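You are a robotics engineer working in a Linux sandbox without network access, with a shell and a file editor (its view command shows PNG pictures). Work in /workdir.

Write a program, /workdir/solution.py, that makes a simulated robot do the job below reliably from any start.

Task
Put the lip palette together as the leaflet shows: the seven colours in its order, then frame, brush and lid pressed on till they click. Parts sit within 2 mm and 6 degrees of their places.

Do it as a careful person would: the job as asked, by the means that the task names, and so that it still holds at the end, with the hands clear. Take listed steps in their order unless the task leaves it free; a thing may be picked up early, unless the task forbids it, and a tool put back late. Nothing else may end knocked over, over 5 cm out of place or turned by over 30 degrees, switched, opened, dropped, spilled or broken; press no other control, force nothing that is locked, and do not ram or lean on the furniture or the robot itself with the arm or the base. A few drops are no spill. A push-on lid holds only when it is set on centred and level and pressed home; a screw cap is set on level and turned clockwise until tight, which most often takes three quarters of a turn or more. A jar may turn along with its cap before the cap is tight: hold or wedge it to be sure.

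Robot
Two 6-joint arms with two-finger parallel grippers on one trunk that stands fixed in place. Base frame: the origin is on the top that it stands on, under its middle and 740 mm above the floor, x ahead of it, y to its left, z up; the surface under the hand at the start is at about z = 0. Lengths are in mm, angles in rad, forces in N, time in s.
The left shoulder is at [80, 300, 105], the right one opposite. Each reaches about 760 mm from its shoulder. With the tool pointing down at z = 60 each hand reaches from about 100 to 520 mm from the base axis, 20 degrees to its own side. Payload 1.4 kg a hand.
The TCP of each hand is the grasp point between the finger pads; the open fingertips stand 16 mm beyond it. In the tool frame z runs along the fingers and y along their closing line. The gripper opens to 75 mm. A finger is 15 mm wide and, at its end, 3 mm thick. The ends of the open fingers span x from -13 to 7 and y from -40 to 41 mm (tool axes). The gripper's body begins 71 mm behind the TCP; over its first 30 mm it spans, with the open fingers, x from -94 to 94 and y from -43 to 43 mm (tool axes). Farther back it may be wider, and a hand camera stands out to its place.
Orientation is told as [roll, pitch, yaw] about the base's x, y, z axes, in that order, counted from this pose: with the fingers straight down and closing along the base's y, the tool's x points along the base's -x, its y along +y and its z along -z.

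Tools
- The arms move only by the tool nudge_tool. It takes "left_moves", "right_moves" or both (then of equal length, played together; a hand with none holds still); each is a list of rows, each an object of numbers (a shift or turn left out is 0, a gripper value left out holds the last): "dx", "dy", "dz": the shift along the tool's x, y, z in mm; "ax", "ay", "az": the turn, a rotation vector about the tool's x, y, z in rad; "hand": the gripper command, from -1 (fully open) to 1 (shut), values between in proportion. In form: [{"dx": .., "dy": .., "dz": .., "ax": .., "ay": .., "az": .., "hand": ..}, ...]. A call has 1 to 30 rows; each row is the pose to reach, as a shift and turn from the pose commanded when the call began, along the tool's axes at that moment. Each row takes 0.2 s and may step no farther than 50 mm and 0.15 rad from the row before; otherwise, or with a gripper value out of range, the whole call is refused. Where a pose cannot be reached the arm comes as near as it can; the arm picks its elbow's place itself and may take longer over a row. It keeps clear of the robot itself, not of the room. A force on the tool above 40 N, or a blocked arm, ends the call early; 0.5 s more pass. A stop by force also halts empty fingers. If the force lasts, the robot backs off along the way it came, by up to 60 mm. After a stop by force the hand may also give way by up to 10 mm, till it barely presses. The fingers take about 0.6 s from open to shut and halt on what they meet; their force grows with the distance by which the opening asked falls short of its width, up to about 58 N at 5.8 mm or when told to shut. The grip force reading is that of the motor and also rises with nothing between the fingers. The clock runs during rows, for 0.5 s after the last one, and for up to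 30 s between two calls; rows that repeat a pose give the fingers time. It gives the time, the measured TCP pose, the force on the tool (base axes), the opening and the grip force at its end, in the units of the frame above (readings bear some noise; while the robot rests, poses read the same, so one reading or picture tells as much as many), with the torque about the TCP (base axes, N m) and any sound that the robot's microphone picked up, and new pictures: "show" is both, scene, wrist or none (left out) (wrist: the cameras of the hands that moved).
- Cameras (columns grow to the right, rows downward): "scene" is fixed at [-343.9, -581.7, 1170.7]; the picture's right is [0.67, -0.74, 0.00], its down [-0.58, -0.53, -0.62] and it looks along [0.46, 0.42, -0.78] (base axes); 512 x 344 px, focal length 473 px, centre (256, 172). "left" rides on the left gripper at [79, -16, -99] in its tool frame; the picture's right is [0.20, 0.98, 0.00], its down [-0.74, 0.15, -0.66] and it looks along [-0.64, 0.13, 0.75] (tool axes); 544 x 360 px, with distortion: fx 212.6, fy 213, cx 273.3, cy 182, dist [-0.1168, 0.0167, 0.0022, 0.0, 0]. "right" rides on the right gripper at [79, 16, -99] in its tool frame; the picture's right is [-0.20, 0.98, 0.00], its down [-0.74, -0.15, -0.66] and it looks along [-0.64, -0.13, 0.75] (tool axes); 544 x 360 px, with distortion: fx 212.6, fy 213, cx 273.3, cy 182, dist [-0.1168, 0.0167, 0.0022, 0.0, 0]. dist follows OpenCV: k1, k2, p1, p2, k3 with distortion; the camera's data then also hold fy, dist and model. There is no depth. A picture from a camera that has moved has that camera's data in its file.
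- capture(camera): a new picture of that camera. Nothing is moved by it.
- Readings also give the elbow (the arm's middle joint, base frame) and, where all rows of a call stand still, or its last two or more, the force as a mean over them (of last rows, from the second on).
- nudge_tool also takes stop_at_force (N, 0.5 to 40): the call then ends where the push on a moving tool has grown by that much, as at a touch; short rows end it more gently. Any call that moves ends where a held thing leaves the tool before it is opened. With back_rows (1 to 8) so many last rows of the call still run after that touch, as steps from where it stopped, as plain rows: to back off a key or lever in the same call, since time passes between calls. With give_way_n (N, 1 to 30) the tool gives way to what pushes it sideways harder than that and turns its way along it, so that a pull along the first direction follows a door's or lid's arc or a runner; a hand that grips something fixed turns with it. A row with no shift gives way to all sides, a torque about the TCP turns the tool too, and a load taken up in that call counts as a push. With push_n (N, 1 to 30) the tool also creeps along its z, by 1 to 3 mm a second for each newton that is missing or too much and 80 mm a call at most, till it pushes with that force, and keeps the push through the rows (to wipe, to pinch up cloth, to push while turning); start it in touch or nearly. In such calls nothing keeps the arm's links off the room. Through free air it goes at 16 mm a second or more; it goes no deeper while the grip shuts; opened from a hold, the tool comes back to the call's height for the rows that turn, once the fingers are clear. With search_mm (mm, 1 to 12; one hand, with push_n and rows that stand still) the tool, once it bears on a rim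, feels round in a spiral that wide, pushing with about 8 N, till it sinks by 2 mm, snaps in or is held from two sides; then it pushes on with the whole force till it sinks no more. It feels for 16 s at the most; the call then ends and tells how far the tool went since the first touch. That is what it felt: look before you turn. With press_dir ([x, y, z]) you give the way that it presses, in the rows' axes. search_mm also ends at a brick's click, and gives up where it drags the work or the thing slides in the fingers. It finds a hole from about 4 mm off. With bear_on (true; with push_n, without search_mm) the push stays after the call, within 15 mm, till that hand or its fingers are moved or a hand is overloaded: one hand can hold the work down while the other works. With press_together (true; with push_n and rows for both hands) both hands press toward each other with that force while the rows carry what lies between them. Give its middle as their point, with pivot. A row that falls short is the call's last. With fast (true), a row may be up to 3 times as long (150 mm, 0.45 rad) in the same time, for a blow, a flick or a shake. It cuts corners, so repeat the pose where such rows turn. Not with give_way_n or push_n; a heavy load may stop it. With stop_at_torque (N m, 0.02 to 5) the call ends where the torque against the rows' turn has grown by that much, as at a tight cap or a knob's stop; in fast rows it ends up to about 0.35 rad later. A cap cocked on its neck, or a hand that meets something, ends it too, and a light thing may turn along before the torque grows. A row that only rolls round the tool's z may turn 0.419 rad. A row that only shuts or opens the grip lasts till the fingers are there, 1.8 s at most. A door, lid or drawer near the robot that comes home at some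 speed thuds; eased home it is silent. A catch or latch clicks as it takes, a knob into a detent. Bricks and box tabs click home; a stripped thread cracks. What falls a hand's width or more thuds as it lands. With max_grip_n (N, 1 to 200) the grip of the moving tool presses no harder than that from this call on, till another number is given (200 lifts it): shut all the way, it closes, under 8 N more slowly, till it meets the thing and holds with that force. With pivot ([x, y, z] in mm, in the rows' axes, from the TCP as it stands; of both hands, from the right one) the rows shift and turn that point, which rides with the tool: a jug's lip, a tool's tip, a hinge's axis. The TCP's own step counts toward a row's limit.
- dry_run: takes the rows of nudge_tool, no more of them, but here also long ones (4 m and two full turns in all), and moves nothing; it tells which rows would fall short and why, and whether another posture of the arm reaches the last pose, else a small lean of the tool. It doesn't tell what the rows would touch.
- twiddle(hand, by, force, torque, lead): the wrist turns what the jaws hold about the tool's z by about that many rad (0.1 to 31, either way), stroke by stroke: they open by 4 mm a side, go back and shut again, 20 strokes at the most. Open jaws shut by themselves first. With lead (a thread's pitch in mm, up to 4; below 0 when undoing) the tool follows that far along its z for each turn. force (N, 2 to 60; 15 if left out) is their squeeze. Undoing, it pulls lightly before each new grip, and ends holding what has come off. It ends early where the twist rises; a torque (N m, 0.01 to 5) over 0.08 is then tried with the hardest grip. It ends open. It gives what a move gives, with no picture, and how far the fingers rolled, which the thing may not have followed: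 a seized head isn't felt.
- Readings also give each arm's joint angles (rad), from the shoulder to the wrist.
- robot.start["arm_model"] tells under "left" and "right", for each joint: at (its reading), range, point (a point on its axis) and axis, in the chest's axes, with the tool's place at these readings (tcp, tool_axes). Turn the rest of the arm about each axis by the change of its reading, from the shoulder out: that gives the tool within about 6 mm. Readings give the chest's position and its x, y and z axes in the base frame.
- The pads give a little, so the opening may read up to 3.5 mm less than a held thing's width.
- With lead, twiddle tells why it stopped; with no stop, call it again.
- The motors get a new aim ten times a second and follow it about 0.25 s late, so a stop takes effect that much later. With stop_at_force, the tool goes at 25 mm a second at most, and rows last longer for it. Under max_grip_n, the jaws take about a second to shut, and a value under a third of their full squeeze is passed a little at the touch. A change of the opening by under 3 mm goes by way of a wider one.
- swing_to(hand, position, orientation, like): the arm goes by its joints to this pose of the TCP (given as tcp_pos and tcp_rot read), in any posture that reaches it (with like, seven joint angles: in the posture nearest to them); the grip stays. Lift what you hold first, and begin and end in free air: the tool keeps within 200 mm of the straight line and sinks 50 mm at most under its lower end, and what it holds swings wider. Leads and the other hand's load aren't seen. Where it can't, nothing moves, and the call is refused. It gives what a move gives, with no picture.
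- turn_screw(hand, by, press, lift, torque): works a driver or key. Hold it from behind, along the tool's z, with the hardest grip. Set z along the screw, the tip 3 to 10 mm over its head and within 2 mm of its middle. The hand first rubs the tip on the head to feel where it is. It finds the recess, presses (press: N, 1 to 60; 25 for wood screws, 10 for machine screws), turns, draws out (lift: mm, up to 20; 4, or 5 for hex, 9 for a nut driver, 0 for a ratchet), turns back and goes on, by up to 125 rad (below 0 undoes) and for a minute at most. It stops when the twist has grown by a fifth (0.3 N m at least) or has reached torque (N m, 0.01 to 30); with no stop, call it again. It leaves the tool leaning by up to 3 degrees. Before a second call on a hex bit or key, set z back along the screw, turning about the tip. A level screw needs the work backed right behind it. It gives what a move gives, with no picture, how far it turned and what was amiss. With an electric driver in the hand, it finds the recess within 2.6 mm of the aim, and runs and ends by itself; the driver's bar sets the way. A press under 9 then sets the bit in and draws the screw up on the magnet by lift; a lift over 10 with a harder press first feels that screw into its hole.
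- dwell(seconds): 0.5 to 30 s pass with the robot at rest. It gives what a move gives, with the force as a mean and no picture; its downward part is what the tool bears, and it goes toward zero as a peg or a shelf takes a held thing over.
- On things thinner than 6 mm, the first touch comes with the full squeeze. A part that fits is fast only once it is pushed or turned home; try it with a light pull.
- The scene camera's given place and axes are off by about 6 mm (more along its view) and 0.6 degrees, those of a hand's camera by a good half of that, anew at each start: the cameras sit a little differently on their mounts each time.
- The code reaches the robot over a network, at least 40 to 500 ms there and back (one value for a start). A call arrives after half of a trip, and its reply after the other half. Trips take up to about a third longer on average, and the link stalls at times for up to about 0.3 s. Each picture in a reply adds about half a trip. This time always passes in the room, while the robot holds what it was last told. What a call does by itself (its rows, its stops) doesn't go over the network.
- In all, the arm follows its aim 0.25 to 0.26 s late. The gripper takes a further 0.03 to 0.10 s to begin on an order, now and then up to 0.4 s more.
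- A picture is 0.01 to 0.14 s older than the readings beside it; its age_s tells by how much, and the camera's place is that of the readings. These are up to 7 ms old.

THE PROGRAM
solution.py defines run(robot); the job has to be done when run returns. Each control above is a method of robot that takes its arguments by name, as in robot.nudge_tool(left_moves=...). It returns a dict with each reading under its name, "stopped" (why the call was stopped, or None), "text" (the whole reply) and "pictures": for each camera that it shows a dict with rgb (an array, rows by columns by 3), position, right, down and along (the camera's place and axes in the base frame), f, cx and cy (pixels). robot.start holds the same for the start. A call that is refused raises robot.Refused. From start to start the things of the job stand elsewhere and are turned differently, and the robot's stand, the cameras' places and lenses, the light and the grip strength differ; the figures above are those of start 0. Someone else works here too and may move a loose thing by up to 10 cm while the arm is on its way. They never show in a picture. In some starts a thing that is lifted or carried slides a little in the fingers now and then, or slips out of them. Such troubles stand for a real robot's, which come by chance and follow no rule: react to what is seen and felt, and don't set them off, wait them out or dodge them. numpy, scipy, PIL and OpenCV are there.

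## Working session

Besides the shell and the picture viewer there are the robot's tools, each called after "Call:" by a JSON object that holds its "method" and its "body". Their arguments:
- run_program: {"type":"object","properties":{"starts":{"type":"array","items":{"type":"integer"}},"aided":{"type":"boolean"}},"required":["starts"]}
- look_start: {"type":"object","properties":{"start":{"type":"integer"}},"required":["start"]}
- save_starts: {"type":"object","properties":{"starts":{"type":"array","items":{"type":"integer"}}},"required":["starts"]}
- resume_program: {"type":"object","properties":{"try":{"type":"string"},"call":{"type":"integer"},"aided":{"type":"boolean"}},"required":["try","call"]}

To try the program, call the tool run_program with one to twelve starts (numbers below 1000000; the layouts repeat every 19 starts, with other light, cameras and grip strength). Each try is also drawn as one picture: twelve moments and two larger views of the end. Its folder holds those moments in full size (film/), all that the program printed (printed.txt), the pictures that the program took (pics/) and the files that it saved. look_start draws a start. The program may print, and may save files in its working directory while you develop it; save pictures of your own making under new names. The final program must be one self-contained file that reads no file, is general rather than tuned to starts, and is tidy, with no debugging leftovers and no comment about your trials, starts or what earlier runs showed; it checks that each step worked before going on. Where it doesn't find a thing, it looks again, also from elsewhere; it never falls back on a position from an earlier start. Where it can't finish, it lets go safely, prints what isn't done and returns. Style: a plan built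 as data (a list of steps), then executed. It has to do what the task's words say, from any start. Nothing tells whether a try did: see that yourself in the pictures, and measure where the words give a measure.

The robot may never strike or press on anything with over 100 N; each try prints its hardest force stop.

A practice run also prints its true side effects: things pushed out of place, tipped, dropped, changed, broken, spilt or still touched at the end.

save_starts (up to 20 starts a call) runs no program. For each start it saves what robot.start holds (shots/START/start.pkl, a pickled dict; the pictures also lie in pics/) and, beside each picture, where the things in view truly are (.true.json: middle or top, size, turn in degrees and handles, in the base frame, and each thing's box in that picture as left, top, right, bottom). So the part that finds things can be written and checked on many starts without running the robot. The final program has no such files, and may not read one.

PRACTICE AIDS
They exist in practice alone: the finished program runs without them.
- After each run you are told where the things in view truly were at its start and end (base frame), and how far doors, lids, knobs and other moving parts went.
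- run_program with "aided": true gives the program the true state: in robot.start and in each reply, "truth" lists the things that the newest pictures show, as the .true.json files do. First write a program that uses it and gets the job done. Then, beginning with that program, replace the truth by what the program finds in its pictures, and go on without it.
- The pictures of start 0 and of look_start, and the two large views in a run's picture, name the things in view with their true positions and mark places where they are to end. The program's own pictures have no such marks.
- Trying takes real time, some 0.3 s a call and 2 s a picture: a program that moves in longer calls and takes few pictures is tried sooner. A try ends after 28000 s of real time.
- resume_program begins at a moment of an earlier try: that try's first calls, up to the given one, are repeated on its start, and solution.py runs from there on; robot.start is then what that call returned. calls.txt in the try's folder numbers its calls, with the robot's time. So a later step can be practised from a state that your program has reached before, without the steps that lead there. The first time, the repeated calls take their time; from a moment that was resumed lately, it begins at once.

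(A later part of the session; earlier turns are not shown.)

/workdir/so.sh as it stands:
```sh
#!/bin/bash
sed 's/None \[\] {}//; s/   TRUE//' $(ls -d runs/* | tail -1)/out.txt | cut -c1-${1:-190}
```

```bash
cd /workdir && ./so.sh 200 | sed -n '/== step 1/,$p' | head -42; ./so.sh 200 | sed -n '/== step 4/,$p' | head -30
```

```text
== step 1 ('read_leaflet',) after call 19 t118 
== step 2 ('lay', 0) after call 19 t118 ['beige', 'gold', 'orange', 'pink', 'red', 'purple', 'brown']
   PICK beige left lean 0.00 w 30.0
20 r nu [ 217.7 -578.4  134.2] Fz-2 w75  | T [297  76   0] -106 t0 d [-0.6  0.8  0. ] -0.2
21 r nu [ 209.2 -590.2  129.5] Fz-1 w75  | T [297  76   0] -106 t0 d [-0.6  0.8  0. ] -0.2
22 l nu [345.2 150.6  75.8] Fz-1 w75  | T [297  76   0] -106 t0 d [-0.6  0.8  0. ] -0.2
23 l nuP [295.   76.3  65.3] Fz-0 w75  cas:0.54/160 bei:0.70/47 | T [297  76   0] -106 t0 d [-0.4  0.4  0. ] -0.2
24 l nuP [296.2  76.   37.1] Fz-0 w45  cas:0.65/52 bei:0.70/39/c21 | T [297  76   0] -106 t0 d [-0.2  0.5  0. ] -0.2
25 l nu [295.4  74.1  20.7] Fz-1 w45  | T [297  76   0] -106 t0 d [-0.2  0.5  0. ] -0.2
26 l nu [296.1  75.   21.1] Fz-1 w29  | T [297  76   0] -107 t0 d [-0.4  0.6  0. ] 0.7
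27 l nuP [294.1  75.6  46.9] Fz1 w29  !bei:0.70/26/c53 !bei:0.75/26/c52 !bei:0.72/32/c40 cas:0.62/76 | T [295  77  26] -106 t1 d [-0.1  0.4  0. ] -0.1
28 l nuP [193.3  26.1  49.5] Fz0 w29  bei:0.76/32 cas:0.55/134 | T [193  27  27] -76 t0 inC [-82.5   4.1] dC [-1.6  0.1  3.1] 0.1
29 l nuP [196.4  20.5  32.1] Fz0 w29  bei:0.81/31 cas:0.57/87 | T [197  24   9] -76 t12 inC [-78.6   7.2] dC [-2.5 -0.6  5.6] 0.4
30 l nu [194.9  19.8  26.6] Fz2 w29  | T [196  25   5] -77 t13 inC [-79.8   6.5] dC [-1.9 -1.6  5.3] 0.7
31 l nuP [196.4  20.6  29.8] Fz-1 w29  bei:0.81/31 cas:0.56/80 | T [196  25   7] -77 t13 inC [-79.8   6.5] dC [-2.4 -0.1  6.8] 1.1
32 l nu [196.2  20.7  26.3] Fz3 w29  | T [196  25   5] -77 t13 inC [-79.8   6.5] dC [-2.6 -0.2  5.7] 0.9
33 l nuP [196.8  19.4  29.7] Fz-0 w29  bei:0.83/33 cas:0.59/81 | T [197  24   7] -77 t13 inC [-78.6   7.2] dC [-2.5 -0.7  7.4] 1.1
34 l nu [195.4  20.2  26.3] Fz3 w29  | T [196  25   5] -77 t13 inC [-79.8   6.5] dC [-2.5 -1.1  6.1] 0.9
35 l nuP [195.9  23.   28.8] Fz-0 w29  bei:0.70/32 cas:0.61/74 | T [196  28   7] -77 t13 inC [-82.7   7.2] dC [-2.  -0.9  7.1] 1.3
36 l nu [195.5  22.2  26.1] Fz2 w29  | T [196  27   5] -77 t13 inC [-81.7   7. ] dC [-2.3 -0.9  6.4] 1.0
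37 l nuP [197.1  19.3  30. ] Fz0 w29  bei:0.81/31 cas:0.60/82 | T [197  24   8] -77 t13 inC [-78.6   7.2] dC [-2.4 -0.4  7.3] 1.1
38 l nu [196.2  20.9  26.4] Fz2 w29  | T [196  25   5] -77 t13 inC [-79.8   6.5] dC [-2.8 -0.3  6.6] 0.9
39 l nuP [194.6  19.7  28.4] Fz-1 w29  bei:0.79/32 cas:0.58/78 | T [196  25   6] -77 t13 inC [-79.8   6.5] dC [-2.2 -1.2  8.1] 0.9
40 l nu [195.4  20.2  26.2] Fz5 w29  | T [195  25   5] -77 t13 inC [-80.    5.5] dC [-2.2 -0.   6.8] 0.9
41 l nu [195.   19.9  26. ] Fz3 w41  | T [195  26   5] -77 t0 inC [-81.    5.8] dC [-1.1 -0.8  6.7] 0.8
42 l nuP [192.5  19.5  52.8] Fz1 w41  cas:0.50/138 bei:0.75/47 | T [195  26   5] -77 t0 inC [-81.    5.8] dC [-0.7 -0.9  6.8] 0.8
>> lay: the beige pan does not sit in its well
43 l nu [193.   20.   53.2] Fz0 w55  | T [195  26   5] -77 t0 inC [-81.    5.8] dC [-0.7 -0.9  6.8] 0.8
44 l nu [192.4  20.5  85.3] Fz-1 w55  | T [195  26   5] -77 t0 inC [-81.    5.8] dC [-0.7 -0.9  6.8] 0.8
   PICK beige left lean 0.00 w 30.0
45 l nuP [192.5  26.7  79.1] Fz0 w75  cas:0.49/231 bei:0.79/47 | T [195  26   5] -77 t0 inC [-81.    5.8] dC [-2.  -0.4  5.8] 0.6
46 l nuP [192.8  27.8  47.2] Fz0 w46  cas:0.50/185 bei:0.70/39 | T [195  26   5] -77 t0 inC [-81.    5.8] dC [-1.7 -0.7  4.4] 0.0
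47 l nu [192.5  28.7  30.2] Fz0 w45  | T [195  26   5] -77 t0 inC [-81.    5.8] dC [-1.7 -0.7  4.4] 0.0
48 l nu [192.7  28.7  30.2] Fz1 w29  | T [194  26   5] -76 t2 inC [-81.3   4.8] dC [-1.5 -0.3  4.4] -0.9
49 l nuP [191.8  28.9  55.7] Fz-1 w29  bei:0.72/24/c14 cas:0.60/129 | T [193  26  30] -76 t2 inC [-81.5   3.8] dC [-1.5  0.2  4.2] -0.8
50 l nuP [194.1  27.8  50.1] Fz-1 w29  bei:0.77/24/c13 cas:0.57/134 | T [195  25  24] -75 t4 inC [-80.    5.5] dC [-2.   0.   4.5] -1.3
51 l nuP [194.7  26.6  35.2] Fz0 w29  bei:0.79/23/c15 cas:0.58/119 | T [196  24  10] -75 t4 inC [-78.8   6.3] dC [-1.8 -0.4  3.7] -1.4
52 l nu [194.9  26.2  32.7] Fz5 w29  | T [197  24   9] -75 t3 inC [-78.6   7.2] dC [-1.4 -1.2  2.5] -1.0
53 l nuP [193.6  27.3  34.3] Fz-2 w29  bei:0.76/23/c12 cas:0.58/119 | T [196  25   9] -75 t3 inC [-79.8   6.5] dC [-1.8 -0.8  4. ] -1.1
54 l nu [193.8  28.3  29.1] Fz3 w29  | T [195  26   5] -75 t3 inC [-81.    5.8] dC [-1.7 -0.5  2.9] -0.9
55 l nuP [194.6  26.4  34.1] Fz-0 w29  bei:0.79/23/c12 cas:0.57/117 | T [195  24   9] -75 t3 inC [-79.1   5.3] dC [-1.5  0.1  3.8] -1.0
56 l nu [194.1  25.8  32.6] Fz5 w29  | T [196  24   9] -75 t3 inC [-78.8   6.3] dC [-1.2 -1.2  2.5] -0.9
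== step 4 ('lay', 2) after call 121 t628 
   PICK orange left lean 0.00 w 30.0
122 l nuP [171.9 173.3  66.3] Fz-1 w75  cas:0.53/151 ora:0.86/47 | T [173 171   0] 100 t0 d [0.8 2.6 0.2] -0.1
123 l nuP [173.  173.7  36.7] Fz-0 w44  cas:0.67/31 ora:0.84/40/c11 | T [173 171   0] 100 t0 d [0.8 2.7 0.2] -0.2
124 l nu [173.2 172.8  21.3] Fz-1 w44  | T [173 171   0] 100 t0 d [0.8 2.7 0.2] -0.2
125 l nu [173.  172.6  21.9] Fz-0 w29  | T [173 170   0] 100 t0 d [-0.1  3.5  0.2] 0.0
126 l nuP [172.7 172.8  47.3] Fz1 w29  ora:0.81/25/c15 cas:0.77/22 | T [172 170  25] 100 t0 d [0.5 3.7 0.7] 0.3
127 l nuP [207.5 -23.9  51.2] Fz0 w29  ora:0.50/24/c13 cas:0.60/135 | T [209 -27  29] 104 t0 inC [-26.2   6.5] dC [-1.3 -0.6  0.3] 0.3
128 l nuP [206.8 -25.4  36.7] Fz-0 w29  !ora:0.33/24/c10 ora:0.60/25/c11 cas:0.56/128 | T [208 -28  15] 103 t1 inC [-25.5   5.3] dC [-2.8 -0.1  2.9] 0.8
129 l nu [207.8 -25.8  30.2] Fz2 w29  | T [208 -29   9] 104 t0 inC [-24.5   5.1] dC [-3.   0.6  2.6] 0.2
130 l nuP [207.2 -26.   33.3] Fz-1 w29  ora:0.59/23/c11 cas:0.56/123 | T [208 -29  12] 103 t1 inC [-24.5   5.1] dC [-2.2 -0.1  2.3] 0.9
131 l nu [208.3 -26.8  30.3] Fz4 w29  | T [209 -29   9] 104 t0 inC [-24.3   6. ] dC [-1.7 -0.2  2.1] 0.1
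132 l nuP [208.4 -28.4  33.8] Fz0 w29  ora:0.61/26/c10 cas:0.59/133 | T [210 -31  12] 103 t1 inC [-22.1   6.5] dC [-2.8 -0.5  2.4] 0.9
133 l nu [209.2 -28.3  30. ] Fz4 w29  | T [210 -32   8] 103 t4 inC [-21.1   6.3] dC [-2.  -0.1  2.4] 0.9
134 l nuP [207.6 -23.   33.4] Fz0 w29  ora:0.82/15/c14 cas:0.59/128 | T [208 -27  11] 103 t3 inC [-26.4   5.6] dC [-2.1 -0.6  3.3] 0.8
135 l nu [207.1 -23.   26.7] Fz2 w29  | T [208 -26   5] 104 t2 inC [-27.4   5.8] dC [-1.9 -0.5  2.5] -0.1
136 l nuP [210.1 -25.1  33.2] Fz-0 w29  ora:0.67/25/c14 cas:0.57/121 | T [211 -28  11] 104 t2 inC [-24.7   8.2] dC [-2.3 -0.1  3.1] 0.0
137 l nu [211.1 -25.4  30.5] Fz5 w29  | T [212 -28   9] 104 t1 inC [-24.5   9.2] dC [-1.8 -0.5  2.6] -0.2
138 l nuP [205.2 -26.1  31.7] Fz-0 w29  ora:0.60/25/c12 cas:0.59/124 | T [207 -29   9] 104 t1 inC [-24.7   4.1] dC [-2.9 -0.6  4. ] 0.2
139 l nu [205.7 -26.6  29.9] Fz2 w29  | T [207 -29   9] 104 t1 inC [-24.7   4.1] dC [-2.2 -1.   2.4] -0.2
140 l nu [207.  -26.6  24.7] Fz2 w41  | T [208 -27   5] 100 t12 inC [-26.4   5.6] dC [-0.3 -1.2  1.2] 4.0
141 l nuP [207.3 -27.6  51.3] Fz0 w41  cas:0.56/167 ora:0.74/38 | T [208 -27   5] 100 t12 inC [-26.4   5.6] dC [ 0.3 -0.4  3.5] 3.0
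>> lay: the orange pan does not sit in its well
142 l nu [205.8 -27.5  51.3] Fz-1 w55  | T [208 -27   5] 100 t12 inC [-26.4   5.6] dC [ 0.3 -0.4  3.5] 3.0
143 l nu [205.4 -27.8  83.2] Fz-1 w55  | T [208 -27   5] 100 t12 inC [-26.4   5.6] dC [ 0.3 -0.4  3.5] 3.0
   PICK orange left lean 0.00 w 30.0
144 l nuP [205.8 -26.3  75.1] Fz0 w75  cas:0.52/209 ora:0.76/47 | T [208 -27   5] 100 t12 inC [-26.4   5.6] dC [ 0.2 -0.2  4.1] 2.6
145 l nuP [206.  -24.5  45.9] Fz-0 w45  cas:0.55/161 ora:0.69/35 | T [208 -27   5] 100 t12 inC [-26.4   5.6] dC [ 0.1 -0.4  4.5] 2.6
146 l nu [205.6 -23.9  30.8] Fz0 w45  | T [208 -27   5] 100 t12 inC [-26.4   5.6] dC [ 0.1 -0.4  4.5] 2.6
147 l nu [206.7 -24.5  31.1] Fz1 w29  | T [208 -27   5] 100 t12 inC [-26.4   5.6] dC [ 0.1 -0.4  4.5] 2.5
```

```bash
cd /workdir && ls && wc -l src/*.py && cat src/00_head.py src/10_shapes.py
```

```text
ba.py
build.sh
core.py
crop.py
dbg.py
dev0.py
e1.py
e2.py
e3.py
e4.py
e5.py
e6.py
e7.py
gfit.py
lab.py
mk.sh
mont.py
pics
runs
shots
so.sh
solution.py
sp.py
src
start0
survey_prog.py
t1.py
t2.py
t3.py
t4.py
t5.py
t6.py
t7.py
t8.py
t9.py
tmp
trk0.py
u1.py
u10.py
u11.py
u12.py
u2.py
u3.py
u4.py
u5.py
u6.py
u7.py
u8.py
u9.py
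v1.py
v2.py
v3.py
v4.py
v5.py
v6.py
v7.py
v8.py
vis0.py
x0.py
x1.py
x2.py
   96 src/00_head.py
  199 src/10_shapes.py
  186 src/20_view.py
  100 src/25_search.py
   96 src/30_arm.py
  142 src/40_world.py
  115 src/50_plan.py
  176 src/55_eyes.py
  145 src/60_rig.py
  319 src/70_job.py
 1574 total
"""Puts the lip palette together: seven colour pans, then frame, brush and lid.

The arms' readings are off by millimetres and degrees, so everything is measured with the hand
cameras: edge models of the parts are fitted to the pictures, and one Kalman filter keeps the
parts' poses together with the errors of both arms. Lengths are in mm, angles in rad.
"""
from collections import namedtuple
from contextlib import suppress
from functools import partial
from itertools import chain, product

import cv2
import numpy as np
from scipy.spatial.transform import Rotation


# ---------------------------------------------------------------- geometry

TOOL_DOWN = np.diag([-1.0, 1.0, -1.0])


def turn(vector):
    return cv2.Rodrigues(np.asarray(vector, float))[0]


def turn_vector(matrix):
    return Rotation.from_matrix(matrix).as_rotvec()


def pose(rotation=None, position=(0, 0, 0)):
    result = np.eye(4)
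    if rotation is not None:
        result[:3, :3] = rotation
    result[:3, 3] = position
    return result


def flat(x=0.0, y=0.0, z=0.0, yaw=0.0):
    return pose(turn([0, 0, yaw]), (x, y, z))


def tool_pose(x, y, z, yaw=0.0, pitch=0.0):
    return flat(x, y, z, yaw) @ pose(turn([0, pitch, 0]) @ TOOL_DOWN)


def inverse(frame):
    return pose(frame[:3, :3].T, -frame[:3, :3].T @ frame[:3, 3])


def apply(frame, points):
    return np.asarray(points, float) @ frame[:3, :3].T + frame[:3, 3]


def shifted(frame, step):
    """The frame after a small shift and turn (six numbers) along its own axes."""
    return frame @ pose(turn(step[3:]), step[:3])


def step_between(first, second):
    relative = inverse(first) @ second
    return np.r_[relative[:3, 3], turn_vector(relative[:3, :3])]


def adjoint(frame):
    """Carries small steps from the frame's own axes into those of its parent."""
    rotation, (x, y, z) = frame[:3, :3], frame[:3, 3]
    result = np.zeros((6, 6))
    result[:3, :3] = result[3:, 3:] = rotation
    result[:3, 3:] = np.array([[0, -z, y], [z, 0, -x], [-y, x, 0]]) @ rotation
    return result


def yaw_of(frame):
    return np.arctan2(frame[1, 0], frame[0, 0])


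def tilt_of(frame):
    return np.arccos(np.clip(frame[2, 2], -1, 1))


def wrap(angle, period=2 * np.pi):
    return (angle + period / 2) % period - period / 2


def unit(vectors):
    return vectors / np.maximum(np.linalg.norm(vectors, axis=-1, keepdims=True), 1e-9)


def grid(xs, ys, z=0.0):
    return np.stack(np.broadcast_arrays(*np.meshgrid(xs, ys), z), -1)


def box_distance(points, low, high):
    """Distance of points from a box; below zero inside it."""
    beyond = np.maximum(np.asarray(low) - points, points - np.asarray(high))
    return np.linalg.norm(np.maximum(beyond, 0), axis=-1) + np.minimum(beyond.max(-1), 0)
# ---------------------------------------------------------------- edge models

# What changes across an edge, going outward, in the channels (light, red, blue) of a View.
ANY, LIGHTER, DARKER, LESS_RED = (0, 0, 0), (1, 0, 0), (-1, 0, 0), (0, -1, 0)
ALWAYS = (0, 0, 0)
WELL_PITCH, WELL_Y = 27.0, 6.0
TRAY_FLOOR = 5.0
PAGE = pose(turn([np.radians(63), 0, 0]))


class Shape:
    """A thing as points on its edges, with boxes for its bulk. Its z is 0 at its foot.

    Its mistakes are the steps by which a match of its sketch may be off. To be taken as found,
    the least share of its edges has to show, and its reddish points have to look so.
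    """

    def __init__(self, half, height, contrast=0.12, span=1.5, noise=(0.25, 0.004), scale_doubt=0.003):
        self.half, self.height = np.array(half, float), height
        self.contrast, self.span, self.noise, self.scale_doubt = contrast, span, noise, scale_doubt
        self.solids, self.rows, self.outline_only = [], [], False
        self.mistakes, self.yaw_doubt, self.reddish, self.least = [flat()], 0.04, None, 0.52
        self.bulk = [(np.r_[-self.half, 0], np.r_[self.half, height])]

    def line(self, start, end, outward, count, change, facing=ALWAYS, also=ALWAYS, radius=0):
        """Adds an edge. It is seen where the eye is on the plus side of facing and of also."""
        start, end = np.array(start, float), np.array(end, float)
        for share in (np.arange(count) + 0.7) / (count + 0.4):
            self.rows.append(np.r_[start + share * (end - start), unit(end - start), outward,
                                   change, facing, also, radius])

    def rectangle(self, xs, ys, z, counts, change, side=0):
        """Adds a level rectangle; side 1 keeps the sides toward the eye, -1 those away from it."""
        for sign, x, y in zip((-1, 1), xs, ys):
            along_x, along_y = np.array([0, sign, 0]), np.array([sign, 0, 0])
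            self.line((xs[0], y, z), (xs[1], y, z), along_x, counts[0], change, side * along_x)
            self.line((x, ys[0], z), (x, ys[1], z), along_y, counts[1], change, side * along_y)

    def outline(self, half, low, high, counts, change, corners=0):
        """Adds the outline of an upright block."""
        xs, ys = (-half[0], half[0]), (-half[1], half[1])
        self.rectangle(xs, ys, low, counts, change, 1)
        self.rectangle(xs, ys, high, counts, change, -1)
        for x, y, side in product((-1, 1), (-1, 1), (-1, 1)) if corners else ():
            corner = (x * half[0], y * half[1])
            self.line((*corner, low), (*corner, high), (x, y, 0), corners, change,
                      (side * x, 0, 0), (0, -side * y, 0))

    def end_sketch(self, z, degrees=(0, 180)):
        """Takes the edges so far, flat at that height, as the sketch that is sought at these yaws."""
        rows = np.array([row for row in self.rows if row[12:15] @ row[6:9] >= 0 and not row[15:18].any()])
        self.sketch, self.sketch_height, self.yaws = rows[:, [0, 1, 6, 7]], z, np.radians(np.arange(*degrees, 4))

    def block(self, half, low, high):
        self.solids.append((np.r_[-half[0], -half[1], low], np.r_[half[0], half[1], high]))

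    def covers(self, frame):
        """Whether the origin of a frame, given in the shape's axes, lies over its foot."""
        low, high = self.bulk[0]
        return box_distance(frame[:2, 3], low[:2], high[:2]) < 2

    def finish(self):
        rows = np.array(self.rows)
        self.points, self.along, self.outward, self.change, self.facing, self.also = (
            rows[:, i:i + 3] for i in range(0, 18, 3))
        self.radius = rows[:, 18]
        return self


def well_x(index):
    return (index - 3) * WELL_PITCH


def case_shape():
    shape = Shape((102, 29), 9)
    shape.outline((102, 29), 2, 4.1, (20, 6), LIGHTER)
    shape.end_sketch(5)
    shape.rectangle((-97.8, 97.8), (-25, 25), 9, (20, 6), DARKER)
    shape.rectangle((-92, 92), (-22, -14), 9, (24, 3), LESS_RED)
    for x in map(well_x, range(7)):
        shape.rectangle((x - 12.7, x + 12.7), (-10.85, 22.35), 9.5, (3, 4), LIGHTER, 1)
        shape.rectangle((x - 12.7, x + 12.7), (-10.85, 22.35), 8.5, (3, 4), LIGHTER, -1)
    shape.block((97.5, 24.8), 0, 8)
    shape.mistakes.append(flat(yaw=np.pi))
    return shape.finish()


def pan_shape():
    shape = Shape((11, 15), 14, noise=(0.25, 0.03), scale_doubt=0.05)
    shape.outline((10.7, 14.75), 1.7, 9.5, (7, 9), ANY, 3)
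    shape.end_sketch(13)
    shape.rectangle((-8.6, 8.6), (-12.6, 12.6), 14, (7, 9), ANY, -1)
    shape.block((10.5, 14.55), 2.5, 9)
    shape.block((8.4, 12.4), 9, 13.4)
    shape.outline_only = True
    shape.mistakes, shape.yaw_doubt = [flat(yaw=third * np.pi / 3) for third in range(3)], 0.3
    return shape.finish()


def frame_shape():
    shape = Shape((102, 29), 20, noise=(0.3, 0.008))
    shape.outline((102, 29), 0, 9.2, (20, 6), ANY)
    shape.end_sketch(6)
    shape.rectangle((-102, 102), (-29, 29), 9.2, (10, 3), ANY, 1)
    shape.rectangle((-98.7, 98.7), (-26.5, 26.5), 13.2, (12, 4), ANY)
    for x in map(well_x, range(7)):
        shape.rectangle((x - 10.3, x + 10.3), (-8.8, 20.9), 13.2, (3, 4), ANY, 1)
        shape.rectangle((x - 10.4, x + 10.4), (-8, 21.5), 9.2, (3, 4), ANY, -1)
    shape.block((98.6, 26.4), 0.1, 8.7)
    shape.reddish = grid(well_x(np.arange(6) + 0.5), np.linspace(-8, 22, 6), 13.2)
    shape.mistakes.append(flat(yaw=np.pi))
    return shape.finish()


def framed_case_shape():
    shape = Shape((102, 29), 28)
    shape.outline((102, 29), 5, 14.2, (20, 6), ANY)
    shape.end_sketch(10)
    shape.rectangle((-98.7, 98.7), (-26.5, 26.5), 18.2, (8, 4), ANY, 1)
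    for x in map(well_x, range(7)):
        shape.rectangle((x - 10.3, x + 10.3), (-8.8, 20.9), 18.2, (4, 5), LIGHTER)
    shape.block((98.6, 26.4), 0, 17.5)
    shape.mistakes.append(flat(yaw=np.pi))
    return shape.finish()


def lid_shape():
    shape = Shape((102, 29), 17, contrast=0.03, span=4, noise=(0.5, 0.01))
    shape.outline((102.1, 29.15), 0.4, 16.5, (24, 8), LESS_RED, 2)
    shape.end_sketch(8)
    return shape.finish()


def brush_shape():
    shape = Shape((75, 4), 4, noise=(0.3, 0.004), scale_doubt=0.01)
    for side in (-1, 1):
        shape.line((-42, 0, 0), (42, 0, 0), (0, side, 0), 14, LIGHTER, radius=side * 3.7)
        shape.line((side * 50.5, -0.5, 0), (side * 50.5, 0.5, 0), (side, 0, 0), 3, LIGHTER)
    shape.end_sketch(0)
    for side in (-1, 1):
        for end in (-1, 1):
            shape.line((end * 52, 0, 0), (end * 72, 0, 0), (0, side, 0), 5, ANY, radius=side * 2.6)
        shape.line((side * 74.7, -0.5, 0), (side * 74.7, 0.5, 0), (side, 0, 0), 3, ANY)
    shape.bulk = [((-75, -4, -4), (75, 4, 4))]
    shape.reddish, shape.least = grid(np.r_[-69:-52:3, 54:71:3], [0]), 0.62
    return shape.finish()


def tray_shape():
    shape = Shape((120, 120), 9, contrast=0.07, span=3, noise=(0.8, 0.004))
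    shape.outline((120.6, 120.6), 4, 8, (16, 16), LESS_RED)
    shape.end_sketch(6, (0, 90))
    shape.bulk = [((-120, -120, 0), (120, 120, 1))]
    for low, high in ((-121, -116), (116, 121)):
        shape.bulk += [((low, -121, 0), (high, 121, 8)), ((-121, low, 0), (121, high, 8))]
    return shape.finish()


def leaflet_shape():
    shape = Shape((210, 0), 265, contrast=0.04, span=3, noise=(1.0, 0.01), scale_doubt=0.01)
    shape.line((-205, 0, 2), (205, 0, 2), (0, -1, 0), 40, LESS_RED)
    shape.end_sketch(2, (-130, -50))
    for side in (-1, 1):
        shape.line(*apply(PAGE, [(210 * side, 2, 0), (210 * side, 110, 0)]), (side, 0, 0), 12, LESS_RED)
    shape.mistakes = [flat(x) for x in range(-160, 161, 40)]
    shape.bulk = [((-218, 0.55 * z - 8, 0), (218, 200, z + 15)) for z in range(0, 270, 15)]
    return shape.finish()


# Corners of the finger on the camera's side and of the other: tool x, out from the pad, tool z.
FINGER_CORNERS = np.array([
    [[6.2, 2.8, 15.4], [6.2, 7.6, -12.1], [6.1, 25.3, -54.1], [6.1, 25.3, -60.0],
     [1.4, -0.4, 21.4], [-56.8, 2.4, -44.1]],
    [[6.8, 2.0, 14.9], [6.9, 6.7, -12.5], [6.5, 22.5, -49.2], [4.6, 24.5, -65.8],
     [1.8, -1.2, 19.8], [-50.6, 2.0, -35.0]]])


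def finger_corners(camera_side, width):
    return [np.c_[corners[:, 0], side * (corners[:, 1] + width / 2), corners[:, 2]]
            for corners, side in zip(FINGER_CORNERS, (camera_side, -camera_side))]


def finger_shape(camera_side, width):
    shape = Shape((0, 0), 0, noise=(0.15, 0.002))
    for corners, side in zip(finger_corners(camera_side, width), (camera_side, -camera_side)):
        tip, knee, shoulder, top, inner_tip, root = corners
        for start, end, count in ((tip, knee, 7), (knee, shoulder, 12), (shoulder, top, 2)):
            shape.line(start, end, (0, side, 0), count, LIGHTER)
        start, end = (inner_tip + share * (root - inner_tip) for share in (0.1, 0.8))
        shape.line(start, end, (0, -side, 0), 12, LIGHTER)
    return shape.finish()


COLOURS = {"purple": (79, 38, 83), "red": (137, 30, 31), "pink": (168, 89, 108), "gold": (135, 97, 31),
           "orange": (164, 81, 42), "brown": (72, 41, 29), "beige": (149, 112, 85)}
TRAYS = ("first tray", "second tray")
SHAPES = {"case": case_shape(), "frame": frame_shape(), "lid": lid_shape(), "brush": brush_shape(),
          "leaflet": leaflet_shape(), **dict.fromkeys(TRAYS, tray_shape()), **dict.fromkeys(COLOURS, pan_shape())}
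FRAMED_CASE = framed_case_shape()
```

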